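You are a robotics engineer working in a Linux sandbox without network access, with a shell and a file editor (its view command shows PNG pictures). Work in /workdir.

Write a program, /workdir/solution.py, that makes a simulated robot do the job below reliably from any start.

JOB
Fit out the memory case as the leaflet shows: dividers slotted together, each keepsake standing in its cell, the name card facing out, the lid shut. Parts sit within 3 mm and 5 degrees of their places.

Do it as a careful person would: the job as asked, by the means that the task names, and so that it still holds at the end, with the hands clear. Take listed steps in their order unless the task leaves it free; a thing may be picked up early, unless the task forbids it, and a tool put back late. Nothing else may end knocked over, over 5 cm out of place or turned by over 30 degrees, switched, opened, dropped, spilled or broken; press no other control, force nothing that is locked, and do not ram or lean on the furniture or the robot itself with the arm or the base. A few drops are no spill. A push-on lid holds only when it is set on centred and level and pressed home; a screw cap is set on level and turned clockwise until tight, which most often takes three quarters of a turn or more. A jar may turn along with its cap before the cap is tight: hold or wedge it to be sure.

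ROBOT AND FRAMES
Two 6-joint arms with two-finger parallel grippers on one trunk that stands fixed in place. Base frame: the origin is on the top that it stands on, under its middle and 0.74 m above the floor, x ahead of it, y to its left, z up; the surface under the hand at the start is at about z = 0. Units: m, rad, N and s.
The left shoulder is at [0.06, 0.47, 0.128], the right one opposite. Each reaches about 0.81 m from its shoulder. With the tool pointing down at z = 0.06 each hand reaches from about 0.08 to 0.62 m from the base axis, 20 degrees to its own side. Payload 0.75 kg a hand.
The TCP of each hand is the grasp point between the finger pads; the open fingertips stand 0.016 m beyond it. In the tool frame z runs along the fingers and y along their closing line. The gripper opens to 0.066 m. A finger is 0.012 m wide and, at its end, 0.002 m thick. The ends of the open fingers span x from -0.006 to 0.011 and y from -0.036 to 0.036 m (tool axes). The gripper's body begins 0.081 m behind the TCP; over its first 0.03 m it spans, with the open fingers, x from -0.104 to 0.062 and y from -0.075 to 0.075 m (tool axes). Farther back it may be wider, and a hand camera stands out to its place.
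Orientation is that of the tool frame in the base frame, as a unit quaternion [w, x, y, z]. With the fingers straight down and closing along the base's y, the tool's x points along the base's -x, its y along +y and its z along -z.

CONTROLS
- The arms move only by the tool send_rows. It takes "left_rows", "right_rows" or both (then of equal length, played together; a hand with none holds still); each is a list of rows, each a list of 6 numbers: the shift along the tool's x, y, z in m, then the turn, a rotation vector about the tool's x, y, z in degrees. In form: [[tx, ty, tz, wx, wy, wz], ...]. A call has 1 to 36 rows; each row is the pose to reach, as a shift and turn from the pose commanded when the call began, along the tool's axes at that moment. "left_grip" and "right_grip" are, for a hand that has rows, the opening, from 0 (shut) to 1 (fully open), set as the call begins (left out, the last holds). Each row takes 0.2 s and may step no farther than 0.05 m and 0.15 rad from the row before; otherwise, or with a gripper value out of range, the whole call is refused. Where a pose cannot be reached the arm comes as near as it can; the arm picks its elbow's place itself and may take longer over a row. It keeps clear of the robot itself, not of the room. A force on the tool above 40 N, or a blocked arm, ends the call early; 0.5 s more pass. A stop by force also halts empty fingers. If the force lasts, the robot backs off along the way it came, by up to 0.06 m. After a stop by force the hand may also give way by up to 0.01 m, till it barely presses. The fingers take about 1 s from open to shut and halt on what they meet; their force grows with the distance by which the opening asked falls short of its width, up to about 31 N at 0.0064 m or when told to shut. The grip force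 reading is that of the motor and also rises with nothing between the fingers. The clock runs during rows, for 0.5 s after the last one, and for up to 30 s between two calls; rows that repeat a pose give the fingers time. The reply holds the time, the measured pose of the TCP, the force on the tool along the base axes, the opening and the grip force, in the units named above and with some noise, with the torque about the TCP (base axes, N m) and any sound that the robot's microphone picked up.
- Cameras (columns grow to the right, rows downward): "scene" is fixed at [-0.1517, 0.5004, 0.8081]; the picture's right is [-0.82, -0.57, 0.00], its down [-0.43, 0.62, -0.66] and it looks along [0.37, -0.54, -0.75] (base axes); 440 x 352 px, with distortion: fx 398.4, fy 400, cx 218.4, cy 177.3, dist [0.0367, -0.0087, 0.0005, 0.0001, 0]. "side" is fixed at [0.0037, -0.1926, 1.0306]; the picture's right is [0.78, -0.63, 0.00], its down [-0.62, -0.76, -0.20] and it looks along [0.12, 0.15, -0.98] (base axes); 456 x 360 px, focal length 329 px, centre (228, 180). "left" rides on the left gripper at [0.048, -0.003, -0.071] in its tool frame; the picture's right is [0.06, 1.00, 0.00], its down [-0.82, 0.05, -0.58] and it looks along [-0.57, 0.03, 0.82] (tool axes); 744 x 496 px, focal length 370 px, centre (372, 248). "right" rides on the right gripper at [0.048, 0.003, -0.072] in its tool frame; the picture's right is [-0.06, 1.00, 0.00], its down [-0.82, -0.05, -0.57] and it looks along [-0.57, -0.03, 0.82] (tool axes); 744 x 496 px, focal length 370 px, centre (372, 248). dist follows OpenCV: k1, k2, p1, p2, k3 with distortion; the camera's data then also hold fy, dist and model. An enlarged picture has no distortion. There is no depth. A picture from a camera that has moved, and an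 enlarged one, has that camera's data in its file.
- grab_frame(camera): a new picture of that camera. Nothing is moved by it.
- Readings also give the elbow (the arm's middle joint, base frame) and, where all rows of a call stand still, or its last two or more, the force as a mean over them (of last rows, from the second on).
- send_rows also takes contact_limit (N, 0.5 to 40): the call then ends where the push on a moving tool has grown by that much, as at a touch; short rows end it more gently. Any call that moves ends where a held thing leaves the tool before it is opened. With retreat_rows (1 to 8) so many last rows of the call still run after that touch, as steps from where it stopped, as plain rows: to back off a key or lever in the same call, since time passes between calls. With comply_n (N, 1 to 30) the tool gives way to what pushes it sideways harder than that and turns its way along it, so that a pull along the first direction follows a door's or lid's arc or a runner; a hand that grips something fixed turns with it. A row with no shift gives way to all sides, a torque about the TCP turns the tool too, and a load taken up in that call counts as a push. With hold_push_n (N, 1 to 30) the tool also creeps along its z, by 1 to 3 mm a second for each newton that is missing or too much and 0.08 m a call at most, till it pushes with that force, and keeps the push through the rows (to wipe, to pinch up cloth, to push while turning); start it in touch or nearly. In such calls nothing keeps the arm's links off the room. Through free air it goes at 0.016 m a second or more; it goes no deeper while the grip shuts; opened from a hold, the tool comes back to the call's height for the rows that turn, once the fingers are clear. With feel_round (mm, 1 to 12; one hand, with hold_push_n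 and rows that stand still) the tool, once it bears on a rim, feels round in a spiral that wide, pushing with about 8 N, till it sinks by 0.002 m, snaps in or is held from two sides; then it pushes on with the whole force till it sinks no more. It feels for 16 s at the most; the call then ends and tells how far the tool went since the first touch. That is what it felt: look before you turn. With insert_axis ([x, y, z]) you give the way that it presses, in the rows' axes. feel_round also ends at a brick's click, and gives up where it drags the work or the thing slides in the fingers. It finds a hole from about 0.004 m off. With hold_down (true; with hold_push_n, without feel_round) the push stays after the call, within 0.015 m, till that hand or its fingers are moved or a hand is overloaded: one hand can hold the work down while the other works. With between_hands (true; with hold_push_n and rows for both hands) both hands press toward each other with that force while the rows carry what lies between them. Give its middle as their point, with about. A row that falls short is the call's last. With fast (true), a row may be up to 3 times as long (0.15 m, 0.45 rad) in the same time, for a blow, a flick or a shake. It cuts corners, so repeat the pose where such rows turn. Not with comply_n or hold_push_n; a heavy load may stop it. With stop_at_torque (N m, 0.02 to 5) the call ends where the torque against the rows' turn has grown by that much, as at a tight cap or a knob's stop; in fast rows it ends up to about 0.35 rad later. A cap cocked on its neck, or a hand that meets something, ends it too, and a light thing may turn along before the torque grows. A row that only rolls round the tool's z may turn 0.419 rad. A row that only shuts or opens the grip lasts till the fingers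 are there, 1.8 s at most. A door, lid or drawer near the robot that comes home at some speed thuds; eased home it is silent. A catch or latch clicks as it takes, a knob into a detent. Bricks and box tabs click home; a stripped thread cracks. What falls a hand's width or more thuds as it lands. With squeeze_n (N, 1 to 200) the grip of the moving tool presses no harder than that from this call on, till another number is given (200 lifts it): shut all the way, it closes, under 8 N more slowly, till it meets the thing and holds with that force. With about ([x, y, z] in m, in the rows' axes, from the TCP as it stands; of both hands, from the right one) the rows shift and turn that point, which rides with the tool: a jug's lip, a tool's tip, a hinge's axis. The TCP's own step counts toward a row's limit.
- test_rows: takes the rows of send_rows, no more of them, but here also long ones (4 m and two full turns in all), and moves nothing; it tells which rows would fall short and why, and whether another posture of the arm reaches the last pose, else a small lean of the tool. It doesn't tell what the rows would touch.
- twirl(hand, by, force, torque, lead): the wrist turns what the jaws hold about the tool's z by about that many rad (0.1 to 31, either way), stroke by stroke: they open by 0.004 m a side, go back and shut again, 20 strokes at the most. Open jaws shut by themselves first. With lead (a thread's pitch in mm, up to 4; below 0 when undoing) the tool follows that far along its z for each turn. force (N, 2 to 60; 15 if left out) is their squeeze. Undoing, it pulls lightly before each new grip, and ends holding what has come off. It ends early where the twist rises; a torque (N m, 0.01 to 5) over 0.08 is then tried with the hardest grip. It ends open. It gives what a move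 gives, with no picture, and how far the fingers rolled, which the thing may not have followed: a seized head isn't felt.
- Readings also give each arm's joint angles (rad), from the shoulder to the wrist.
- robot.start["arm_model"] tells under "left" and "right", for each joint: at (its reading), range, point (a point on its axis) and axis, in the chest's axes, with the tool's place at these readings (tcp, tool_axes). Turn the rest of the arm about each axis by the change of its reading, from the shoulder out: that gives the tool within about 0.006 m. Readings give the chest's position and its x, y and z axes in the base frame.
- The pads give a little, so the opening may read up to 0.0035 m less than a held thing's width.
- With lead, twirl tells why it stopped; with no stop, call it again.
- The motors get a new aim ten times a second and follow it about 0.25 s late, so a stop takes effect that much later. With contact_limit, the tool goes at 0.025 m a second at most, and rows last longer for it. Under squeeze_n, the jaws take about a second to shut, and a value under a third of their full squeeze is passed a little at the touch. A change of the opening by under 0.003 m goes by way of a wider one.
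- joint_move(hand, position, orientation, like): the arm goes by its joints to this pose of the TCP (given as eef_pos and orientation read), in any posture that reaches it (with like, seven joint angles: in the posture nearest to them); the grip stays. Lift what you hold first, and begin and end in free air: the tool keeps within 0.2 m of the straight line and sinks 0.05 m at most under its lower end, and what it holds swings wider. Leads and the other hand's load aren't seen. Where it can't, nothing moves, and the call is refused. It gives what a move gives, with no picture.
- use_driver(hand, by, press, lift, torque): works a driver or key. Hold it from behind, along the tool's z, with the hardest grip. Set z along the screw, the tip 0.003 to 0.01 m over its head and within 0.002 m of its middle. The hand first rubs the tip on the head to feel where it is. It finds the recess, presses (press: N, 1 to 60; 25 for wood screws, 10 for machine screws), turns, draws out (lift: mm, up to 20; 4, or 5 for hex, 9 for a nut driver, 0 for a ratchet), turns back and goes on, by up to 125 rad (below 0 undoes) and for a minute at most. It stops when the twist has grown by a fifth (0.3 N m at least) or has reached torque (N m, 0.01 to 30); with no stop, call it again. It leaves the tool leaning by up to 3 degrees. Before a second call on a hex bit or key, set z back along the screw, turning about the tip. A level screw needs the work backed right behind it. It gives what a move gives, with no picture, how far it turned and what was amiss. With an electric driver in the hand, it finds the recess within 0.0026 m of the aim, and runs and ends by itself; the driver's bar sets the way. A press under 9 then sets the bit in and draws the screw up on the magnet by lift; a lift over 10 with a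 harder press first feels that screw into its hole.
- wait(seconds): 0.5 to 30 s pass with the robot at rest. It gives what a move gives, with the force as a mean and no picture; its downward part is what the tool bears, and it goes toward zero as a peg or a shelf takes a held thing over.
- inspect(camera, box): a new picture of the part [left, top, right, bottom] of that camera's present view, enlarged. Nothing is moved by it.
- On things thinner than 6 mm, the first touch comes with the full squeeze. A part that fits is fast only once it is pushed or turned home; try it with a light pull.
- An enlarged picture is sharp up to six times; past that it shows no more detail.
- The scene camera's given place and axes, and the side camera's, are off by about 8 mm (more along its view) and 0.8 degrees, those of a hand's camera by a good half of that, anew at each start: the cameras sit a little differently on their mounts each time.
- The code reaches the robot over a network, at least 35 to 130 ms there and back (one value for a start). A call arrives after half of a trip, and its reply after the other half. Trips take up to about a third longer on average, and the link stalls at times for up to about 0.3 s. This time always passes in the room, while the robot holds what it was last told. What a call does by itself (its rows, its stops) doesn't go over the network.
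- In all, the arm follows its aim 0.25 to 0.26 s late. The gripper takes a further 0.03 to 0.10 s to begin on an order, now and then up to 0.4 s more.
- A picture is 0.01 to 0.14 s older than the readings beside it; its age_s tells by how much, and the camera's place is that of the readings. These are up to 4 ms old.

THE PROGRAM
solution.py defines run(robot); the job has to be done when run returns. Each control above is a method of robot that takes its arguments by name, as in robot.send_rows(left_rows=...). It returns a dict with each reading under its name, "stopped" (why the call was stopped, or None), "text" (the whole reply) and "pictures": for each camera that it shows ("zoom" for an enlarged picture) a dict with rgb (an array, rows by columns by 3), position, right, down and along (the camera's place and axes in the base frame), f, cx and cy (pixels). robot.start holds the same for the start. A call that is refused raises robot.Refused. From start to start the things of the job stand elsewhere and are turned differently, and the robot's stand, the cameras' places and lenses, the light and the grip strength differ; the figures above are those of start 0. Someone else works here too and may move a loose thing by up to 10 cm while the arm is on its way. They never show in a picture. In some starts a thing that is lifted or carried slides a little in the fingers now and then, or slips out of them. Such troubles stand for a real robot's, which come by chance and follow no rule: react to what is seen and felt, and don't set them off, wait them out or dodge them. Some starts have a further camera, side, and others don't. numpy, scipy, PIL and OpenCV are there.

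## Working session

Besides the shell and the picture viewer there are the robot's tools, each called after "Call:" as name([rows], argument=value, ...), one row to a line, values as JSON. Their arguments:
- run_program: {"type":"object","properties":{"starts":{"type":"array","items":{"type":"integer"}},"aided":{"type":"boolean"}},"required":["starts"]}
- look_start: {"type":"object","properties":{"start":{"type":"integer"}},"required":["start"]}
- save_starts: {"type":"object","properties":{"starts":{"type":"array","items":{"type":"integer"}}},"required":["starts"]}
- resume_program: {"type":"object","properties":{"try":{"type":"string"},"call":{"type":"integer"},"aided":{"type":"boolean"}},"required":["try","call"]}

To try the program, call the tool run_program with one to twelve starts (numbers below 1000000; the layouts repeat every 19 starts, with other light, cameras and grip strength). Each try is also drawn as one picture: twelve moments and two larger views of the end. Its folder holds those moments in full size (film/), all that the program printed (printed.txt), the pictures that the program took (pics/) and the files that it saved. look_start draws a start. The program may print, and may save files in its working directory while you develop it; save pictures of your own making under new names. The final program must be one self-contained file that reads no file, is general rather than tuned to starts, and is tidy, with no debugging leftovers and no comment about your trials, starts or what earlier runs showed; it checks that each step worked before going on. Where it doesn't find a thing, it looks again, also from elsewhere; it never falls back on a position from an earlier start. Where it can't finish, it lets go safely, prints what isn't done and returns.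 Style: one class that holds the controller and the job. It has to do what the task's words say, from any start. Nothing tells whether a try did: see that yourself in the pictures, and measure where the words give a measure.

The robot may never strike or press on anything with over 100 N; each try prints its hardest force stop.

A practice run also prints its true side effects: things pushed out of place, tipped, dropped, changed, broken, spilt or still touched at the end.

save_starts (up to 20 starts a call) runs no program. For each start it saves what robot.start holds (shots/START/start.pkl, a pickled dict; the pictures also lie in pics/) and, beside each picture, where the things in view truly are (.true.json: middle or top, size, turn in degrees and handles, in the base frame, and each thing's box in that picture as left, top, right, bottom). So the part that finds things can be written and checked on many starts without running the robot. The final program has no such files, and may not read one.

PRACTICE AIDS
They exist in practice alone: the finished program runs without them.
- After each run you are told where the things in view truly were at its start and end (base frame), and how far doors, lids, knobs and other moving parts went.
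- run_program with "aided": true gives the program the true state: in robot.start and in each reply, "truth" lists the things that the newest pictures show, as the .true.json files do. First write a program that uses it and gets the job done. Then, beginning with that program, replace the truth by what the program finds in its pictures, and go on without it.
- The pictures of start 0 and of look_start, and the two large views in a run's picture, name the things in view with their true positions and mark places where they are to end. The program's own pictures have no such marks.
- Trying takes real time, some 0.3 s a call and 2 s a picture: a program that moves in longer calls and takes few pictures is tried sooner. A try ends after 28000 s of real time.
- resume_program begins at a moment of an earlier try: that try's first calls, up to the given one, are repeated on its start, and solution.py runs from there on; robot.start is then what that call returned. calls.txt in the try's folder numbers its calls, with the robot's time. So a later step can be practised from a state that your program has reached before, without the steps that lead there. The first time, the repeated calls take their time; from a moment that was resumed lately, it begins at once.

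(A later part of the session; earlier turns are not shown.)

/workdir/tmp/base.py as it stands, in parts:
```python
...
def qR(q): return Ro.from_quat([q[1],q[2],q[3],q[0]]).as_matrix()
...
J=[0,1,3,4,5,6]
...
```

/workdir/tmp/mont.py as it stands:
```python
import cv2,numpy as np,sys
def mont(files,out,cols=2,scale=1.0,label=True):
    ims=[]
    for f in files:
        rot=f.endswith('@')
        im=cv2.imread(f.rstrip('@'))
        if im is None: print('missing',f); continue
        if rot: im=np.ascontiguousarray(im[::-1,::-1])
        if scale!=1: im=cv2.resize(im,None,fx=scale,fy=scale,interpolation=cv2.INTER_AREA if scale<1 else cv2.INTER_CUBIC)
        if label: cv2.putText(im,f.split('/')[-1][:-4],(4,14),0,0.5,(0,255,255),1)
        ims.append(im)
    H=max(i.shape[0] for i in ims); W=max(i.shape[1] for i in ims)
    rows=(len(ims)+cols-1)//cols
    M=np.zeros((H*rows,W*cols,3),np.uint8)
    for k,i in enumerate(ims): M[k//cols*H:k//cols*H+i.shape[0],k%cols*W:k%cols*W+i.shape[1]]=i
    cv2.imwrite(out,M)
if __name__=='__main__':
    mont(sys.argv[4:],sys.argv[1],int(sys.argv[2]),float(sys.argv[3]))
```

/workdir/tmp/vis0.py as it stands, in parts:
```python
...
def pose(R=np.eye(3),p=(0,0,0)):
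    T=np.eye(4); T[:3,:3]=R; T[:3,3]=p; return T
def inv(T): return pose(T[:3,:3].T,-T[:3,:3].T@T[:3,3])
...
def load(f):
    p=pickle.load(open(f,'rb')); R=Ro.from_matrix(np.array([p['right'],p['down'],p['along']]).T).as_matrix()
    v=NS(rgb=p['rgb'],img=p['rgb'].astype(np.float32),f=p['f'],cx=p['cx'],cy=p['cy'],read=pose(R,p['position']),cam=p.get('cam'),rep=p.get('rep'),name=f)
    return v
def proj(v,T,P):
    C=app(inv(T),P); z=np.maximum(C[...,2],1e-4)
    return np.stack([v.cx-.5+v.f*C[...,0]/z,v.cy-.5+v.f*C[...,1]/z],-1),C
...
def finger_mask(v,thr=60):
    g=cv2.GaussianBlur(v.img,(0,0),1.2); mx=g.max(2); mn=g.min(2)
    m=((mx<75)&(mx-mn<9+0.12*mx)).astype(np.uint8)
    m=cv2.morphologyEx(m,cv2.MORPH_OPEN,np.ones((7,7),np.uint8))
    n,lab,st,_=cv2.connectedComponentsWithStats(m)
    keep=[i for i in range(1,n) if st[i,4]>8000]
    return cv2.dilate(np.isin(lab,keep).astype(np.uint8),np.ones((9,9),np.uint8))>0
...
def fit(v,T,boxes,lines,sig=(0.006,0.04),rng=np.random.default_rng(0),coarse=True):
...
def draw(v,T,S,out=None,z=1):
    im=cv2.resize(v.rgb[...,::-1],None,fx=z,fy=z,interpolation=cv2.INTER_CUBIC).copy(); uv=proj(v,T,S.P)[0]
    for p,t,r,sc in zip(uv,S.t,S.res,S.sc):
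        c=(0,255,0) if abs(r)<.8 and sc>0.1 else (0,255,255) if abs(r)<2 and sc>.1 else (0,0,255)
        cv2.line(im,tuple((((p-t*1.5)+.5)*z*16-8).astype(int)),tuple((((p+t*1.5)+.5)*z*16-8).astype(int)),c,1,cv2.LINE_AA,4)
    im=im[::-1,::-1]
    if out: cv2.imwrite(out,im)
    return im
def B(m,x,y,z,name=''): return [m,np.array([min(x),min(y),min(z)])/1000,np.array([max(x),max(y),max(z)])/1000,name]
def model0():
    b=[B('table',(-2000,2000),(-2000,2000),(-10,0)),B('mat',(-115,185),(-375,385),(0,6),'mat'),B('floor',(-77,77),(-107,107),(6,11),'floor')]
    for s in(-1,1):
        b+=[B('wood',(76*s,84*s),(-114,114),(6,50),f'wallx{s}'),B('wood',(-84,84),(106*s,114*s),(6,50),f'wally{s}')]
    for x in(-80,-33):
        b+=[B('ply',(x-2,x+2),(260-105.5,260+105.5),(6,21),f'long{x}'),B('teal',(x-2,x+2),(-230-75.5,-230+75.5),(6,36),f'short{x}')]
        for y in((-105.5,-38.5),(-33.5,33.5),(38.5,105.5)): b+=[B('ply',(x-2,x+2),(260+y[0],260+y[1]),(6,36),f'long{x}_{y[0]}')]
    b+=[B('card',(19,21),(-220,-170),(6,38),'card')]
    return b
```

View /workdir/tmp/a.png

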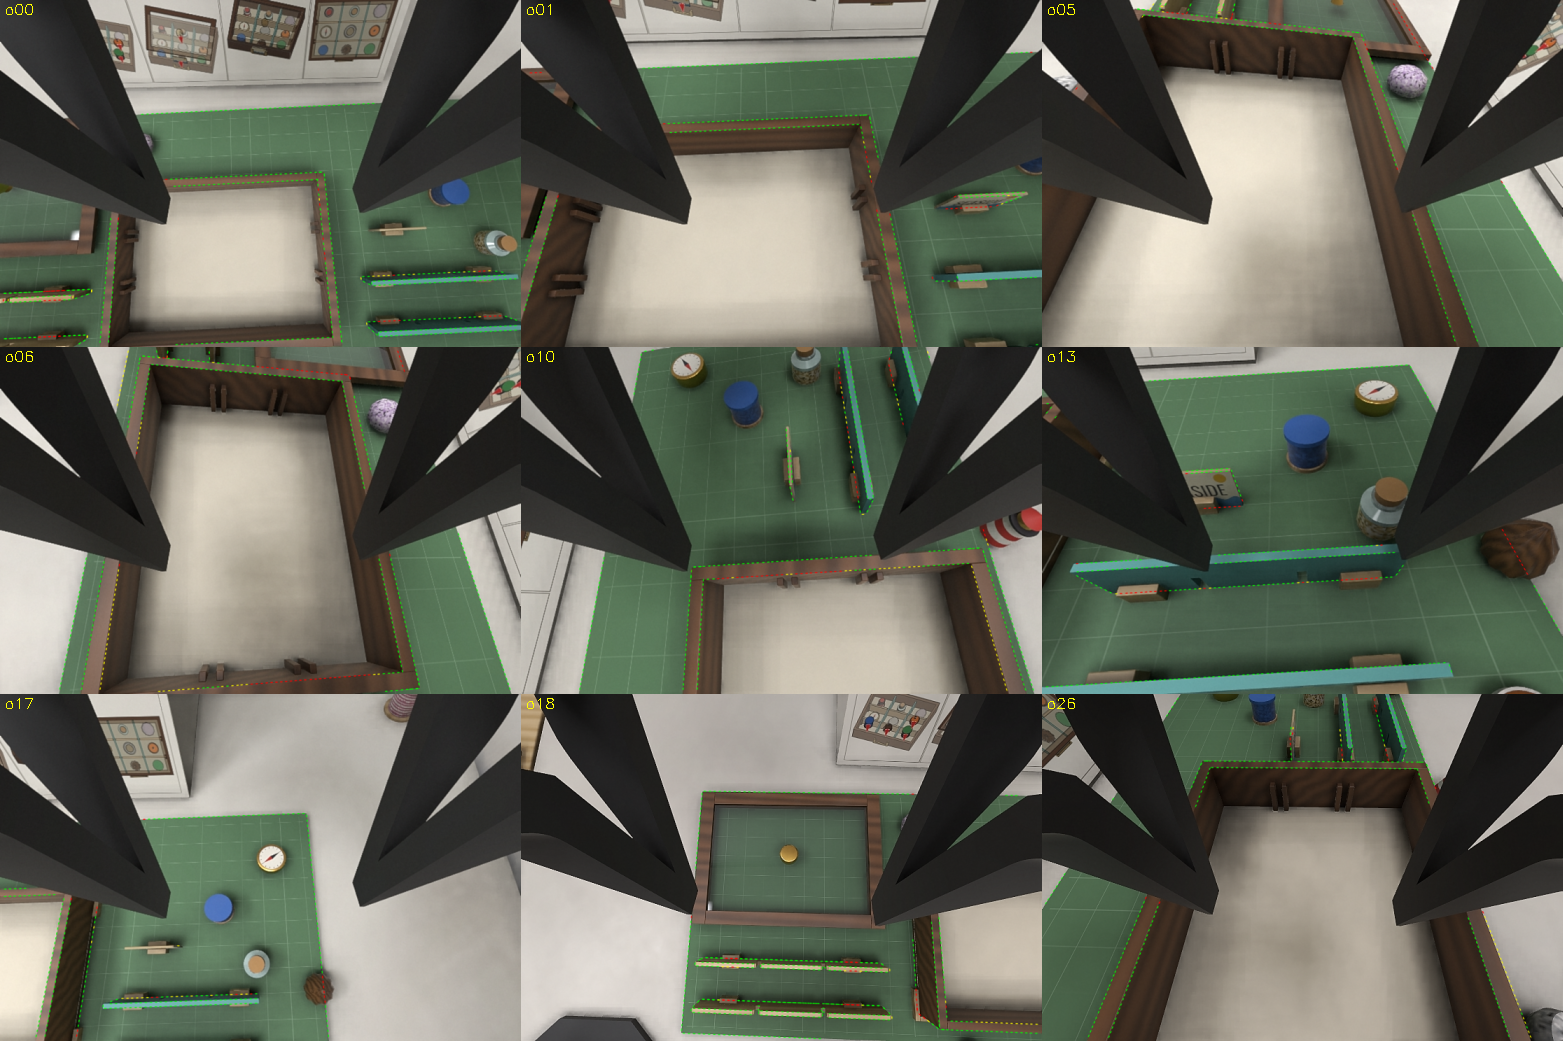

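```bash
cd /workdir; sed -i "s/B('floor',(-77,77),(-107,107),(6,11),'floor')/B('floor',(-76,76),(-106,106),(6,11),'floor')/" tmp/vis0.py; cat >> tmp/vis0.py <<'E'
def ortho(v,T,o,ex,ey,ru,rv,s):
    """plane o+u*ex+v*ey (mm); returns BGR picture with ticks"""
    u=np.arange(ru[0],ru[1],1/s); w=np.arange(rv[0],rv[1],1/s)
    P=(np.array(o,float)+u[None,:,None]*np.array(ex)+w[:,None,None]*np.array(ey))/1000
    uv,Cc=proj(v,T,P); uv=uv.astype(np.float32)
    im=cv2.remap(v.rgb,uv[...,0],uv[...,1],cv2.INTER_CUBIC)[...,::-1].copy()
    ok=(uv[...,0]>0)&(uv[...,0]<v.rgb.shape[1]-1)&(uv[...,1]>0)&(uv[...,1]<v.rgb.shape[0]-1)
    if hasattr(v,'mask'): ok&=cv2.remap(v.mask.astype(np.uint8),uv[...,0],uv[...,1],cv2.INTER_NEAREST)==0
    return im,ok,u,w
def ticks(im,u,w,st,gain=1.0):
    im=np.clip(im*gain,0,255).astype(np.uint8); s=1/(u[1]-u[0])
    for a in range(int(np.ceil(u[0]/st))*st,int(u[-1])+1,st):
        x=int(round((a-u[0])*s)); cv2.putText(im,str(a),(x-8,10),0,.35,(0,255,255),1)
        for b in range(int(np.ceil(w[0]/st))*st,int(w[-1])+1,st):
            y=int(round((b-w[0])*s)); cv2.circle(im,(x,y),1,(0,255,255),-1)
    for b in range(int(np.ceil(w[0]/st))*st,int(w[-1])+1,st): cv2.putText(im,str(b),(0,int((b-w[0])*s)+3),0,.35,(0,255,255),1)
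    return im
E
cat > tmp/t2.py <<'E'
from vis0 import *
from scipy.ndimage import gaussian_filter1d as gf
from scipy.signal import find_peaks
b=model0(); Ts=pickle.load(open('tmp/Ts0.pkl','rb')); V={}
acc=[];
for i in range(29):
    if i==24: continue
    v=load(f'runs/006_start0/v{i:02d}.pkl'); v.mask=finger_mask(v); V[i]=v
    Ts[i],S=fit(v,Ts[i],b,[],coarse=False)
    im,ok,u,w=ortho(v,Ts[i],(0,0,6),(0,1,0),(1,0,0),(-385,395),(-125,195),2)
    f=im.astype(float); g=(f[...,1]>1.15*f[...,2])&(f[...,1]>1.15*f[...,0])&ok
    g=cv2.erode(g.astype(np.uint8),np.ones((7,7)))>0
    P=np.stack(np.meshgrid(u,w)[::-1],-1)/1000; g&=np.linalg.norm(P-Ts[i][:2,3],axis=2)<0.2
    L=f.mean(2); r=(L-cv2.GaussianBlur(L,(0,0),3))/(L+5)
    acc.append((np.where(g,r,0),g))
pickle.dump(Ts,open('tmp/Ts0.pkl','wb'))
R=sum(a for a,g in acc); G=sum(g*1 for a,g in acc)
for ax,c in((0,u),(1,w)):
    p=R.sum(ax)/(G.sum(ax)+20); pk,_=find_peaks(p,height=0.008,distance=8); print([(float(c[k]),round(float(p[k]),3)) for k in pk])
cv2.imwrite('tmp/a.png',ticks(np.dstack([np.clip(R/(G+.01)*1200+60*(G>0),0,255)]*3),u,w,50))
out=[]
for i,z,ru,rv in [(17,18,(-330,-130),(-100,50)),(13,18,(-330,-130),(-100,50)),(18,18,(100,380),(-100,10)),(19,18,(100,380),(-100,10))]:
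    im,ok,u,w=ortho(V[i],Ts[i],(0,0,z),(0,1,0),(1,0,0),ru,rv,3.5); cv2.imwrite(f'tmp/p{i}.png',ticks(im,u,w,10,1.3))
E
python3 tmp/t2.py;  python3 tmp/mont.py tmp/b.png 2 1 tmp/p{17,13,18,19}.png
```

```text
[(-364.5, 0.057), (-339.5, 0.109), (-314.0, 0.093), (-289.0, 0.044), (-262.5, 0.018), (-237.5, 0.065), (-186.0, 0.046), (-161.0, 0.087), (-135.5, 0.082), (-110.5, 0.053), (-59.0, 0.039), (-34.0, 0.078), (-9.0, 0.093), (16.5, 0.053), (63.5, 0.008), (68.0, 0.053), (88.0, 0.009), (93.0, 0.051), (118.0, 0.115), (143.5, 0.048), (194.5, 0.07), (220.0, 0.098), (245.0, 0.082), (270.5, 0.044), (296.5, 0.01), (322.0, 0.068), (347.0, 0.121), (372.5, 0.131)]
[(-114.0, 0.048), (-107.5, 0.105), (-82.0, 0.096), (-66.0, 0.011), (-56.5, 0.104), (-36.5, 0.008), (-31.0, 0.1), (-5.5, 0.13), (20.0, 0.093), (45.5, 0.07), (70.5, 0.07), (96.0, 0.067), (121.5, 0.081), (147.0, 0.077), (172.5, 0.071)]
```

View /workdir/tmp/b.png

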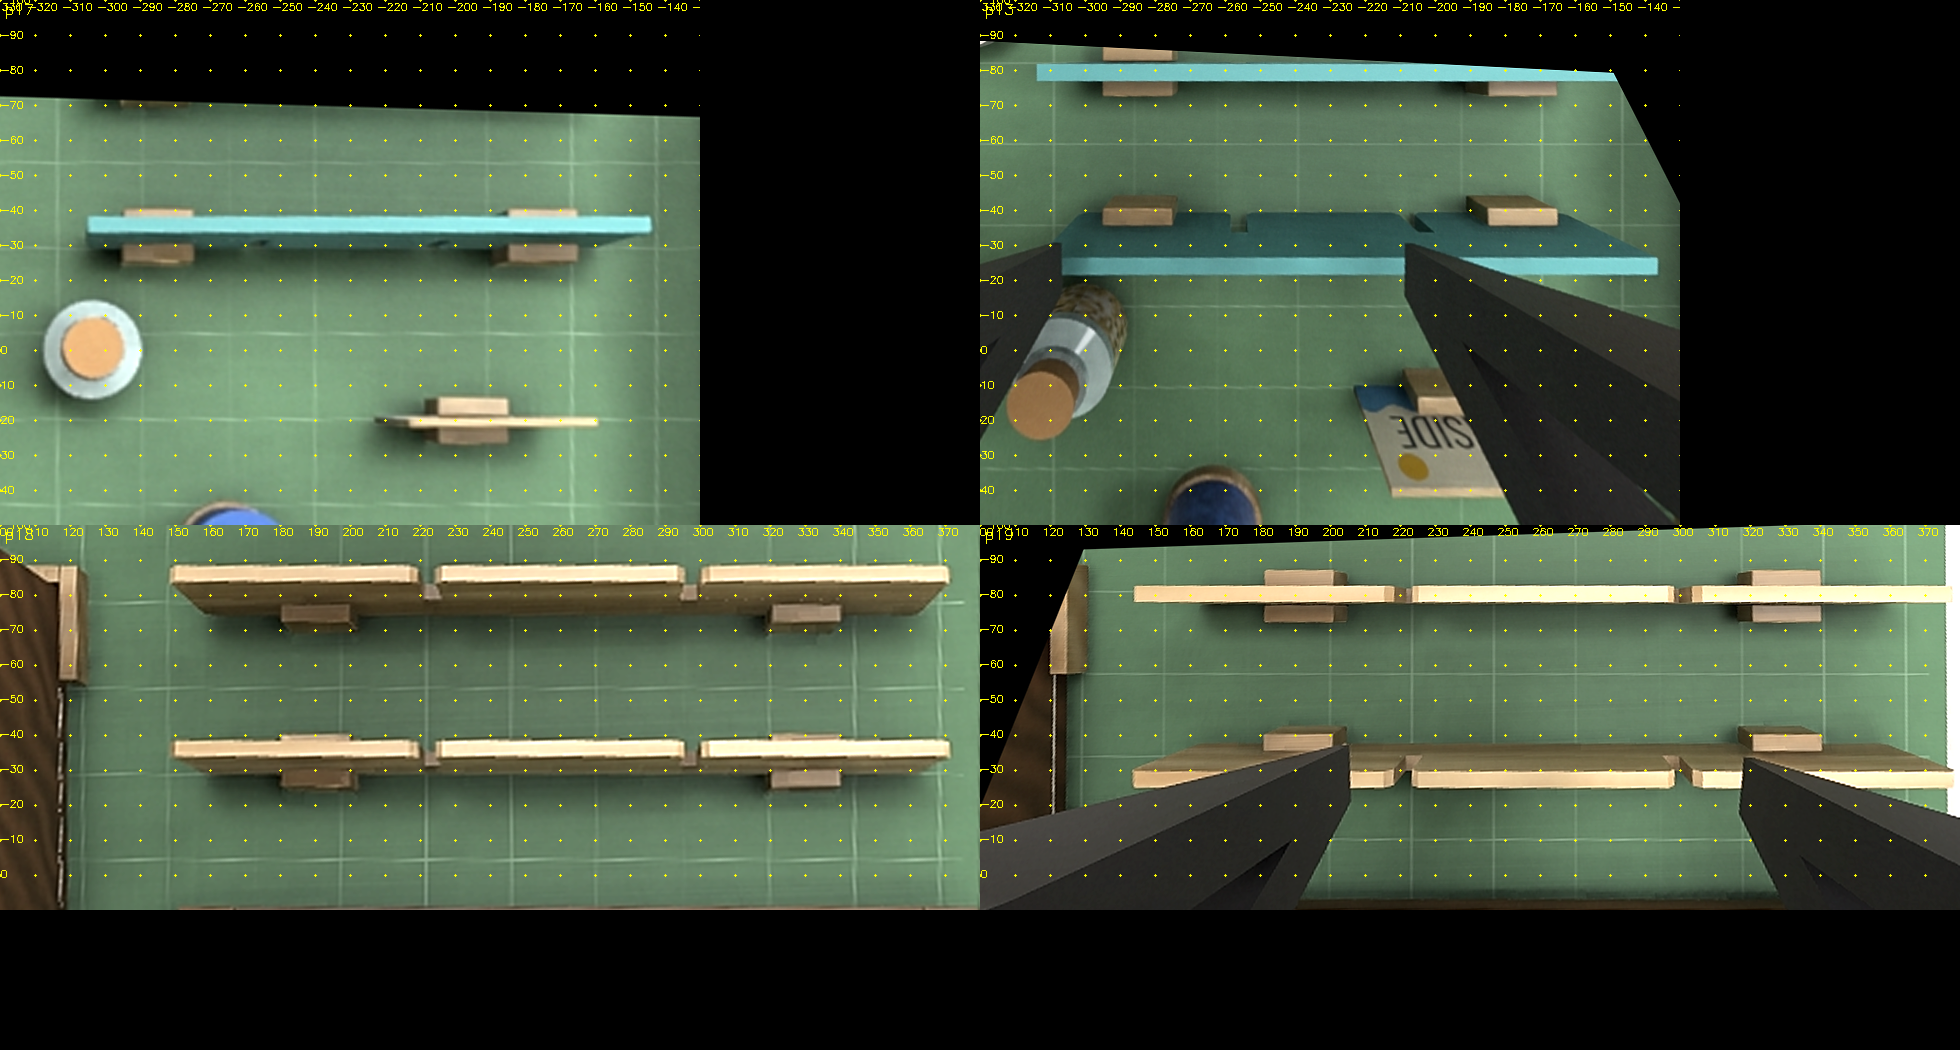

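```bash
cd /workdir; cat > tmp/t3.py <<'E'
from vis0 import *
b=model0(); V={};T={}
for n in ['front','front2','rib','short','long']:
    v=load(f'runs/003_start0/{n}.pkl'); v.mask=finger_mask(v); V[n]=v
    T[n],S=fit(v,pose(p=(-0.265,0.015,0))@v.read,b,[])
for n,m in [('front1','front'),('front3','front2'),('rib1','rib')]:
    V[n]=load(f'runs/003_start0/{n}.pkl'); T[n]=T[m]@inv(V[m].read)@V[n].read
def o(n,k,org,ex,ey,ru,rv,s,st,g=1.5):
    im,ok,u,w=ortho(V[n],T[n],org,ex,ey,ru,rv,s); cv2.imwrite(f'tmp/p{k}.png',ticks(im,u,w,st,g))
o('rib1',0,(0,101,0),(1,0,0),(0,0,-1),(-40,40),(-45,-5),10,5,3)
o('front1',1,(-90,0,0),(0,1,0),(0,0,-1),(-40,40),(-45,-5),10,5)
o('front3',2,(0,0,30),(0,1,0),(1,0,0),(-40,40),(-105,-65),10,5,1)
o('long',3,(-82,260,0),(0,1,0),(0,0,-1),(-110,-20),(-42,-2),9,5)
o('short',4,(-82,-230,0),(0,1,0),(0,0,-1),(-40,50),(-42,-2),9,5,2.5)
o('front',5,(-89,0,0),(0,1,0),(0,0,-1),(50,130),(-42,-2),10,5)
E
python3 tmp/t3.py;  python3 tmp/mont.py tmp/b.png 2 1 tmp/p{0,1,2,3,4,5}.png
```

```text
(no output)
```

View /workdir/tmp/b.png

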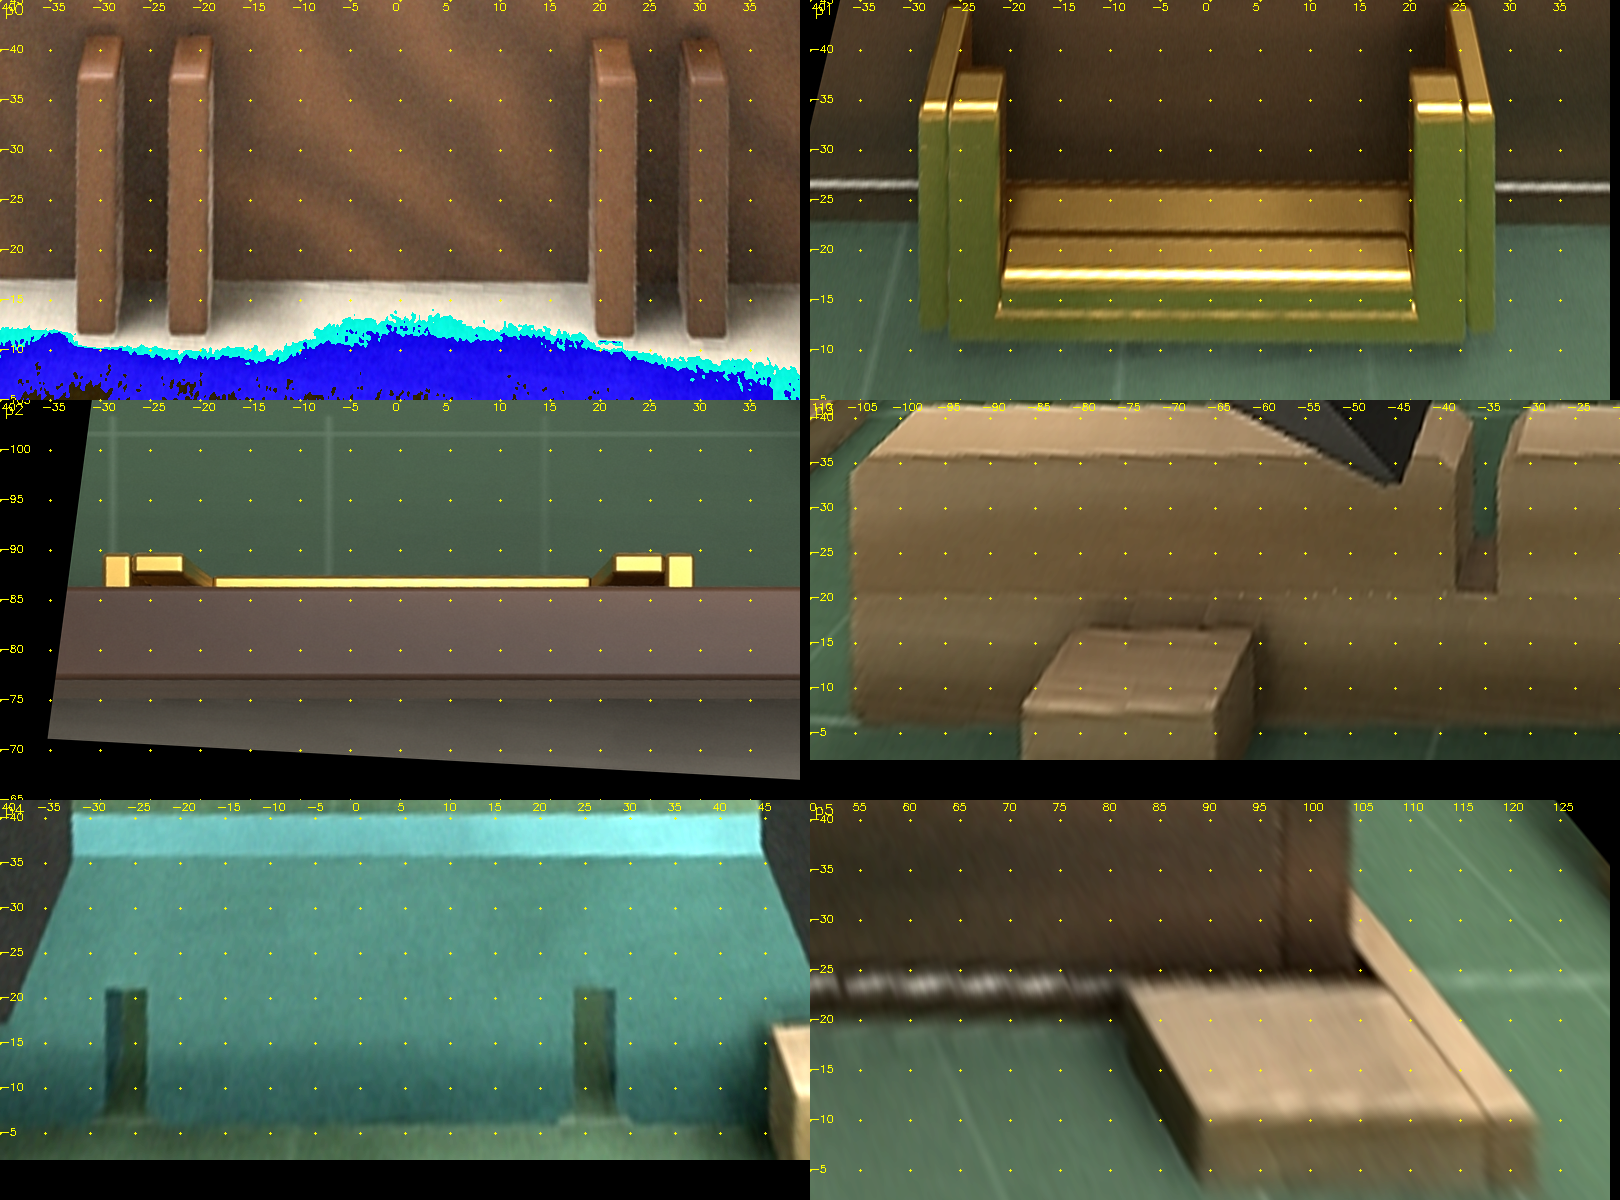

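```bash
cd /workdir; cat >> tmp/vis0.py <<'E'
P1=dict(matx0=-115,matx1=185,maty0=-375,maty1=385,matz=6,cx=84,cy=114,ix=76,iy=106,top=50,floor=11.5,ribc=26,ribg=2.4,ribw=6.4,ribd=101,ribz=37,
 d0=-80,d1=-33,ly=260,sy=-230,ll=105.5,sl=75.5,dt=2,dz=36,slotz=21,lslot=36,sslot=26,slotw=2.3,cardx=20,cardy=-195,cardt=1,cardw=25,cardz=38,
 hz=18,hin=2.6,hout=6.6,hl=10,lh=70,sh=55,cin=1.8,cout=6,stopz=14,stopin=0.4,stopout=5.4,stopl=30,
 hy0=25.7,hy1=28.7,hx=-89.4,hgap=-87.4,hlip=20.7,htop=34,hbot=11,hfl=14,hbar=17,gx=-107.4,gy=-364.7,gs=25.4,
 lidx=93,lidy=265,lidw=14,lidz0=9,lidz1=17)
def model1(q,lid=True):
    q=NS(**q)
    b=[B('table',(-2000,2000),(-2000,2000),(-10,0)),B('mat',(q.matx0,q.matx1),(q.maty0,q.maty1),(0,q.matz)),B('floor',(-q.ix,q.ix),(-q.iy,q.iy),(6,q.floor))]
    for s in(-1,1):
        b+=[B('wood',(q.ix*s,q.cx*s),(-q.cy,q.cy),(6,q.top)),B('wood',(-q.cx,q.cx),(q.iy*s,q.cy*s),(6,q.top))]
        for t in(-1,1):
            for u in(-1,1): b+=[B('wood',(t*q.ribc+u*q.ribg,t*q.ribc+u*q.ribw),(s*q.ribd,s*q.iy),(q.floor,q.ribz))]
            b+=[B('beech',(t*(84+q.stopin),t*(84+q.stopout)),(s*(114-q.stopl),s*(114+q.stopout)),(6,q.stopz)),B('beech',(t*(84-q.stopl),t*(84+q.stopout)),(s*(114+q.stopin),s*(114+q.stopout)),(6,q.stopz))]
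        b+=[B('brass',(q.hx,-q.cx),(s*q.hy0,s*q.hy1),(q.hbot,q.htop)),B('brass',(q.hx,q.hgap),(s*q.hlip,s*q.hy0),(q.hbot,q.htop))]
        b+=[B('beech',(q.cardx+s*q.cin,q.cardx+s*q.cout),(q.cardy-q.hl,q.cardy+q.hl),(6,q.hz))]
        if lid: b+=[B('wood',(q.lidx+s*84,q.lidx+s*(84-q.lidw)),(q.lidy-114,q.lidy+114),(q.lidz0,q.lidz1)),B('wood',(q.lidx-84,q.lidx+84),(q.lidy+s*114,q.lidy+s*(114-q.lidw)),(q.lidz0,q.lidz1))]
    b+=[B('brass',(q.hx,-q.cx),(-q.hy0,q.hy0),(q.hbot,q.hfl)),B('brass',(q.hx,q.hgap),(-q.hy0,q.hy0),(q.hbot,q.hbar))]
    for x in(q.d0,q.d1):
        X=(x-q.dt,x+q.dt)
        b+=[B('ply',X,(q.ly-q.ll,q.ly+q.ll),(6,q.slotz)),B('teal',X,(q.sy-q.sl,q.sy+q.sl),(q.slotz,q.dz))]
        for y in((-q.ll,-q.lslot-q.slotw),(-q.lslot+q.slotw,q.lslot-q.slotw),(q.lslot+q.slotw,q.ll)): b+=[B('ply',X,(q.ly+y[0],q.ly+y[1]),(6,q.dz))]
        for y in((-q.sl,-q.sslot-q.slotw),(-q.sslot+q.slotw,q.sslot-q.slotw),(q.sslot+q.slotw,q.sl)): b+=[B('teal',X,(q.sy+y[0],q.sy+y[1]),(6,q.dz))]
        for s in(-1,1):
            for y in(q.ly-q.lh,q.ly+q.lh,q.sy-q.sh,q.sy+q.sh): b+=[B('beech',(x+s*q.hin,x+s*q.hout),(y-q.hl,y+q.hl),(6,q.hz))]
    b+=[B('card',(q.cardx-q.cardt,q.cardx+q.cardt),(q.cardy-q.cardw,q.cardy+q.cardw),(6,q.cardz))]
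    L=[]
    for k in range(12): x=(q.gx+q.gs*k)/1000; L.append(([x,-.368,q.matz/1000],[x,.378,q.matz/1000],0))
    for k in range(30):
        if k%5 in(0,1,2,3) or 1: y=(q.gy+q.gs*k)/1000; L.append(([-.108,y,q.matz/1000],[.178,y,q.matz/1000],1))
    return b,L
E
cat > tmp/ba.py <<'E'
from vis0 import *
q=dict(P1); V=[]
for run,off,idx in(('006_start0',(-0.265,0.015,0),range(29)),('006_start2',(-0.315,0.015,0),[i for i in range(18)])):
    for i in idx:
        if i==24: continue
        v=load(f'runs/{run}/v{i:02d}.pkl'); v.mask=finger_mask(v); v.T=pose(p=off)@v.read; V.append(v)
N={}
for n in ['front','front2','rib','short','long']:
    v=load(f'runs/003_start0/{n}.pkl'); v.mask=finger_mask(v); v.T=pose(p=(-0.265,0.015,0))@v.read; V.append(v); N[n]=v
b,L=model1(q)
for v in V: v.T,S=fit(v,v.T,b,L)
for n,m in [('front1','front'),('front3','front2'),('rib1','rib')]:
    v=load(f'runs/003_start0/{n}.pkl'); v.mask=np.zeros(v.rgb.shape[:2],bool); v.T=N[m].T@inv(N[m].read)@v.read; v.par=N[m]; V.append(v)
keys=list(q)
def flat(q):
    b,L=model1(q); return np.r_[np.concatenate([np.r_[x[1],x[2]] for x in b]),[l[0][l[2]] for l in L]],len(b)
for it in range(5):
    b,L=model1(q); f0,nb=flat(q); D=np.stack([(flat({**q,k:q[k]+.01})[0]-f0)/.01 for k in keys],1)
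    H=np.zeros((len(keys),)*2); G=np.zeros(len(keys)); rs=[]
    for v in V:
        if hasattr(v,'par'): v.T=v.par.T@inv(v.par.read)@v.read
        v.T,S=fit(v,v.T,b,L,coarse=False,sig=(0.0003,0.001) if hasattr(v,'par') else (.006,.04)); v.S=S
        k=S.ID[:,0]; i=np.arange(len(k))
        Jp=np.where((k>=0)[:,None],S.g[i,S.ID[:,1]%3][:,None]*D[np.maximum(k,0)*6+S.ID[:,1]]+S.g[i,S.ID[:,2]%3][:,None]*D[np.maximum(k,0)*6+S.ID[:,2]],S.g[i,S.ID[:,1]%3][:,None]*D[nb*6+np.maximum(-1-k,0)])
        w=S.sc/(1+(S.res/[3,2,1.5,1,1][it]/(2 if hasattr(v,'par') else 1))**2)**2
        A=(S.J.T*w)@S.J+np.diag(1/np.repeat((.0003,.001) if hasattr(v,'par') else (.006,.04),3)**2); Bm=(S.J.T*w)@Jp
        H+=(Jp.T*w)@Jp-Bm.T@np.linalg.solve(A,Bm); G+=(Jp.T*w)@S.res; rs.append(S.res[S.sc>.3])
    pr=np.array([1e6 if k in('matz','gs') else 2 for k in keys]); x=np.array([q[k]-P1[k] for k in keys])
    d=np.linalg.solve(H+np.diag(pr),G-pr*x); sd=np.sqrt(np.diag(np.linalg.inv(H+np.diag(pr))))*.5
    for k,dd in zip(keys,d): q[k]+=dd
    print(it,np.median(np.abs(np.concatenate(rs))))
print(', '.join(f'{k}={q[k]:.2f}({s:.2f})' for k,s in zip(keys,sd)))
pickle.dump((q,[(v.name,v.T) for v in V]),open('tmp/ba.pkl','wb'))
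for j,i in enumerate([1,14,19,-8,-1,-3]): draw(V[i],V[i].T,V[i].S,f'tmp/p{j}.png',1.25)
E
python3 tmp/ba.py;  python3 tmp/mont.py tmp/b.png 2 1 tmp/p{0,1,2,3,4,5}.png
```

```text
0 0.27473059310657283
1 0.1555681201075179
2 0.13600505115087488
3 0.13088076278216187
4 0.12744128142512512
matx0=-114.77(0.01), matx1=184.24(0.02), maty0=-374.48(0.03), maty1=384.59(0.04), matz=6.00(0.00), cx=83.82(0.01), cy=114.01(0.01), ix=76.19(0.01), iy=106.18(0.01), top=49.80(0.01), floor=11.34(0.01), ribc=26.03(0.01), ribg=2.81(0.02), ribw=6.38(0.02), ribd=101.22(0.02), ribz=36.61(0.03), d0=-80.00(0.01), d1=-32.96(0.01), ly=260.19(0.02), sy=-230.05(0.02), ll=105.12(0.04), sl=75.26(0.02), dt=2.09(0.00), dz=35.97(0.01), slotz=21.00(0.08), lslot=35.98(0.03), sslot=26.00(0.03), slotw=2.46(0.02), cardx=20.08(0.02), cardy=-195.07(0.03), cardt=1.04(0.02), cardw=24.83(0.03), cardz=37.82(0.04), hz=17.74(0.02), hin=2.59(0.01), hout=7.48(0.01), hl=9.89(0.01), lh=70.04(0.03), sh=54.98(0.02), cin=1.64(0.04), cout=6.51(0.03), stopz=13.65(0.02), stopin=0.98(0.03), stopout=5.94(0.01), stopl=27.17(0.11), hy0=26.53(0.02), hy1=29.09(0.02), hx=-89.26(0.01), hgap=-87.48(0.01), hlip=21.39(0.02), htop=31.86(0.03), hbot=10.29(0.04), hfl=11.13(0.04), hbar=14.82(0.03), gx=-107.16(0.01), gy=-364.35(0.01), gs=25.40(0.00), lidx=93.14(0.02), lidy=265.19(0.02), lidw=15.82(0.01), lidz0=12.50(0.08), lidz1=19.16(0.02)
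```

View /workdir/tmp/b.png

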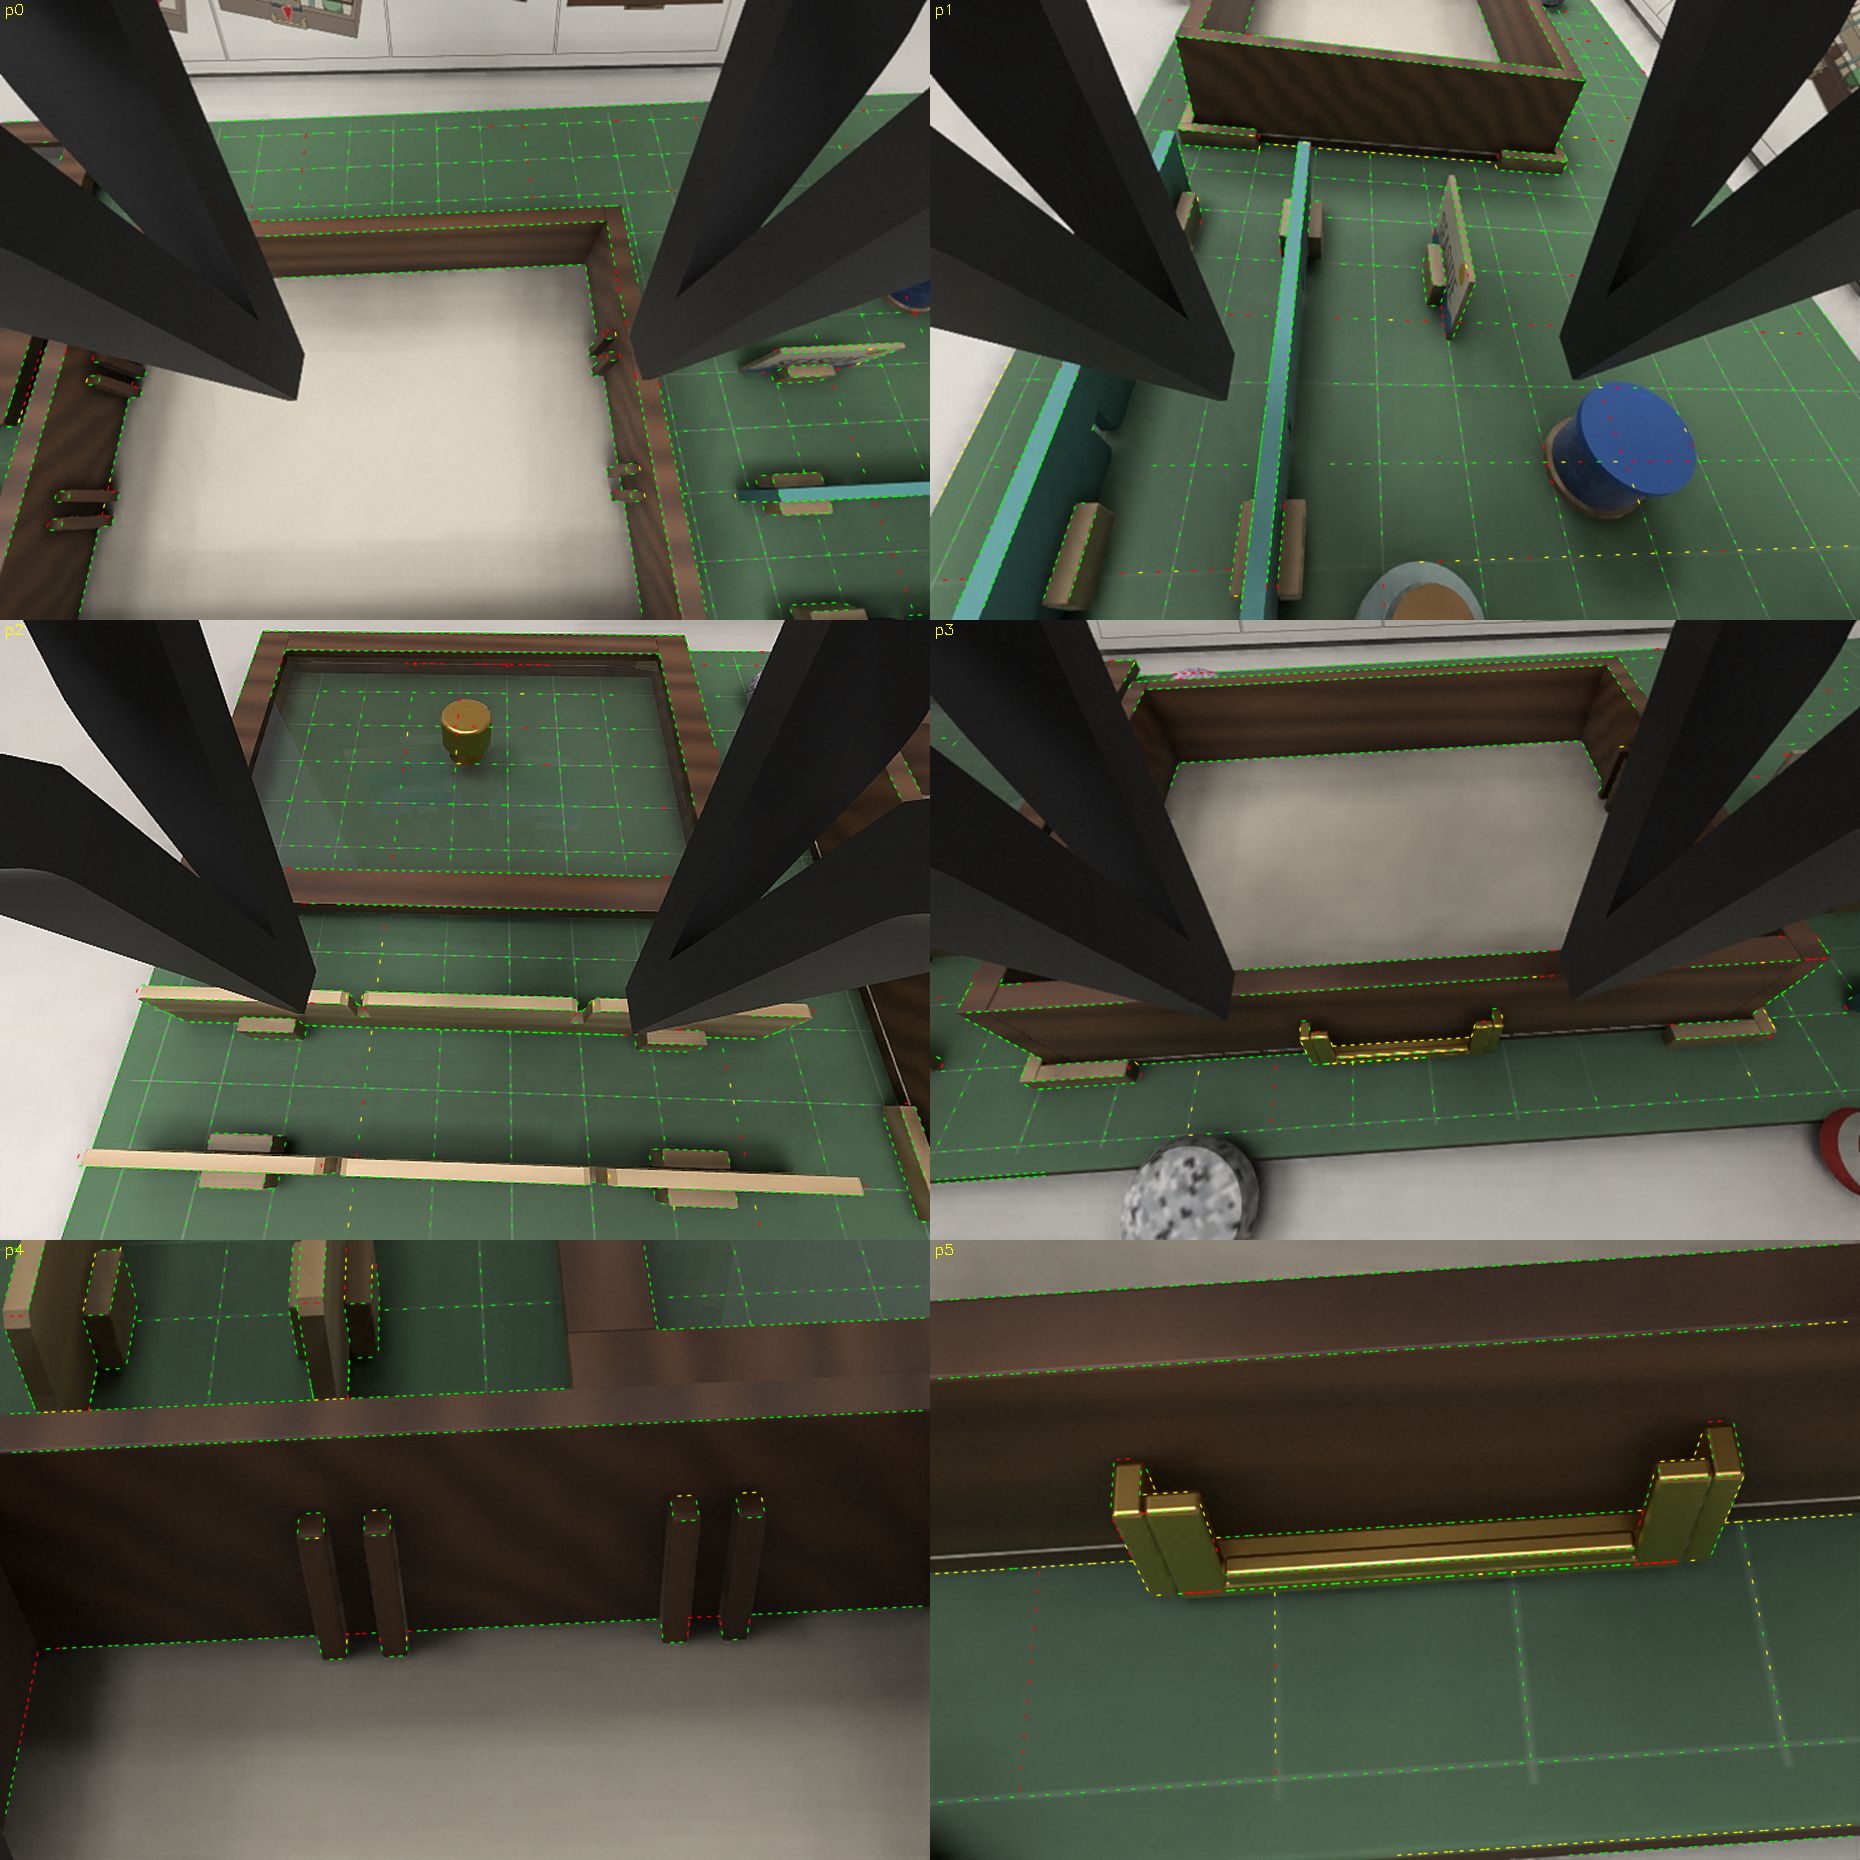

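```bash
cd /workdir
cat > tmp/fing.py <<'E'
from vis0 import *
from scipy.optimize import least_squares
from scipy.ndimage import gaussian_filter1d as gf
V=[]
for run in('006_start0','006_start2'):
    for h in 'rl':
        for g in(100,80,60,40,20,7):
            v=load(f'runs/{run}/g{h}{g:03d}.pkl'); hand=v.cam; v.g=v.rep[hand+'_opening']; v.set=(run,h)
            v.X=inv(pose(qR(v.rep[hand+'_orientation']),v.rep[hand+'_eef_pos']))@v.read; V.append(v)
sets=sorted({v.set for v in V})
for s in sets: print(s,[v.g for v in V if v.set==s]); 
Xn={}
for h in('left','right'):
    Xs=[]
    for s in range(38):
        d=pickle.load(open(f'shots/{s}/start.pkl','rb')); p=d['pictures'][h]
        Xs.append(inv(pose(qR(d[h+'_orientation']),d[h+'_eef_pos']))@pose(np.array([p['right'],p['down'],p['along']]).T,p['position']))
    Xs=np.array(Xs); Xn[h]=pose(Ro.from_matrix(Xs[:,:3,:3]).mean().as_matrix(),Xs[:,:3,3].mean(0)); print(h,Xn[h],Xs[:,:3,3].std(0))
pickle.dump(Xn,open('tmp/Xn.pkl','wb'))
ims=[]
for v in [V[0],V[3],V[5],V[6]]:
    im=np.clip((v.img/255)**0.55*255,0,255).astype(np.uint8)[...,::-1].copy()
    for s in(-1,1):
        for P in([[-.006,s*v.g/2,.016],[.006,s*v.g/2,.016]],[[-.006,s*v.g/2,.016],[-.016,s*v.g/2,-.03]],[[.006,s*v.g/2,.016],[.016,s*v.g/2,-.03]]):
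            uv=proj(v,v.X,np.array(P))[0].round().astype(int); cv2.line(im,tuple(uv[0]),tuple(uv[1]),(0,255,0),1)
    ims.append(im)
cv2.imwrite('tmp/a.png',np.vstack([np.hstack(ims[:2]),np.hstack(ims[2:])]))
E
python3 tmp/fing.py
```

```text
('006_start0', 'l') [0.066, 0.053, 0.04, 0.026, 0.013, 0.004]
('006_start0', 'r') [0.066, 0.053, 0.04, 0.026, 0.013, 0.004]
('006_start2', 'l') [0.066, 0.053, 0.04, 0.026, 0.013, 0.004]
('006_start2', 'r') [0.066, 0.053, 0.04, 0.026, 0.013, 0.004]
left [[ 0.0603 -0.8166 -0.5741  0.0474]
 [ 0.9982  0.0497  0.0343 -0.0027]
 [ 0.0005 -0.5751  0.8181 -0.0719]
 [ 0.      0.      0.      1.    ]] [0.0006 0.0005 0.0004]
right [[-0.0602 -0.8165 -0.5742  0.0474]
 [ 0.9982 -0.0492 -0.0347  0.0028]
 [ 0.     -0.5753  0.818  -0.071 ]
 [ 0.      0.      0.      1.    ]] [0.0005 0.0005 0.0002]
```

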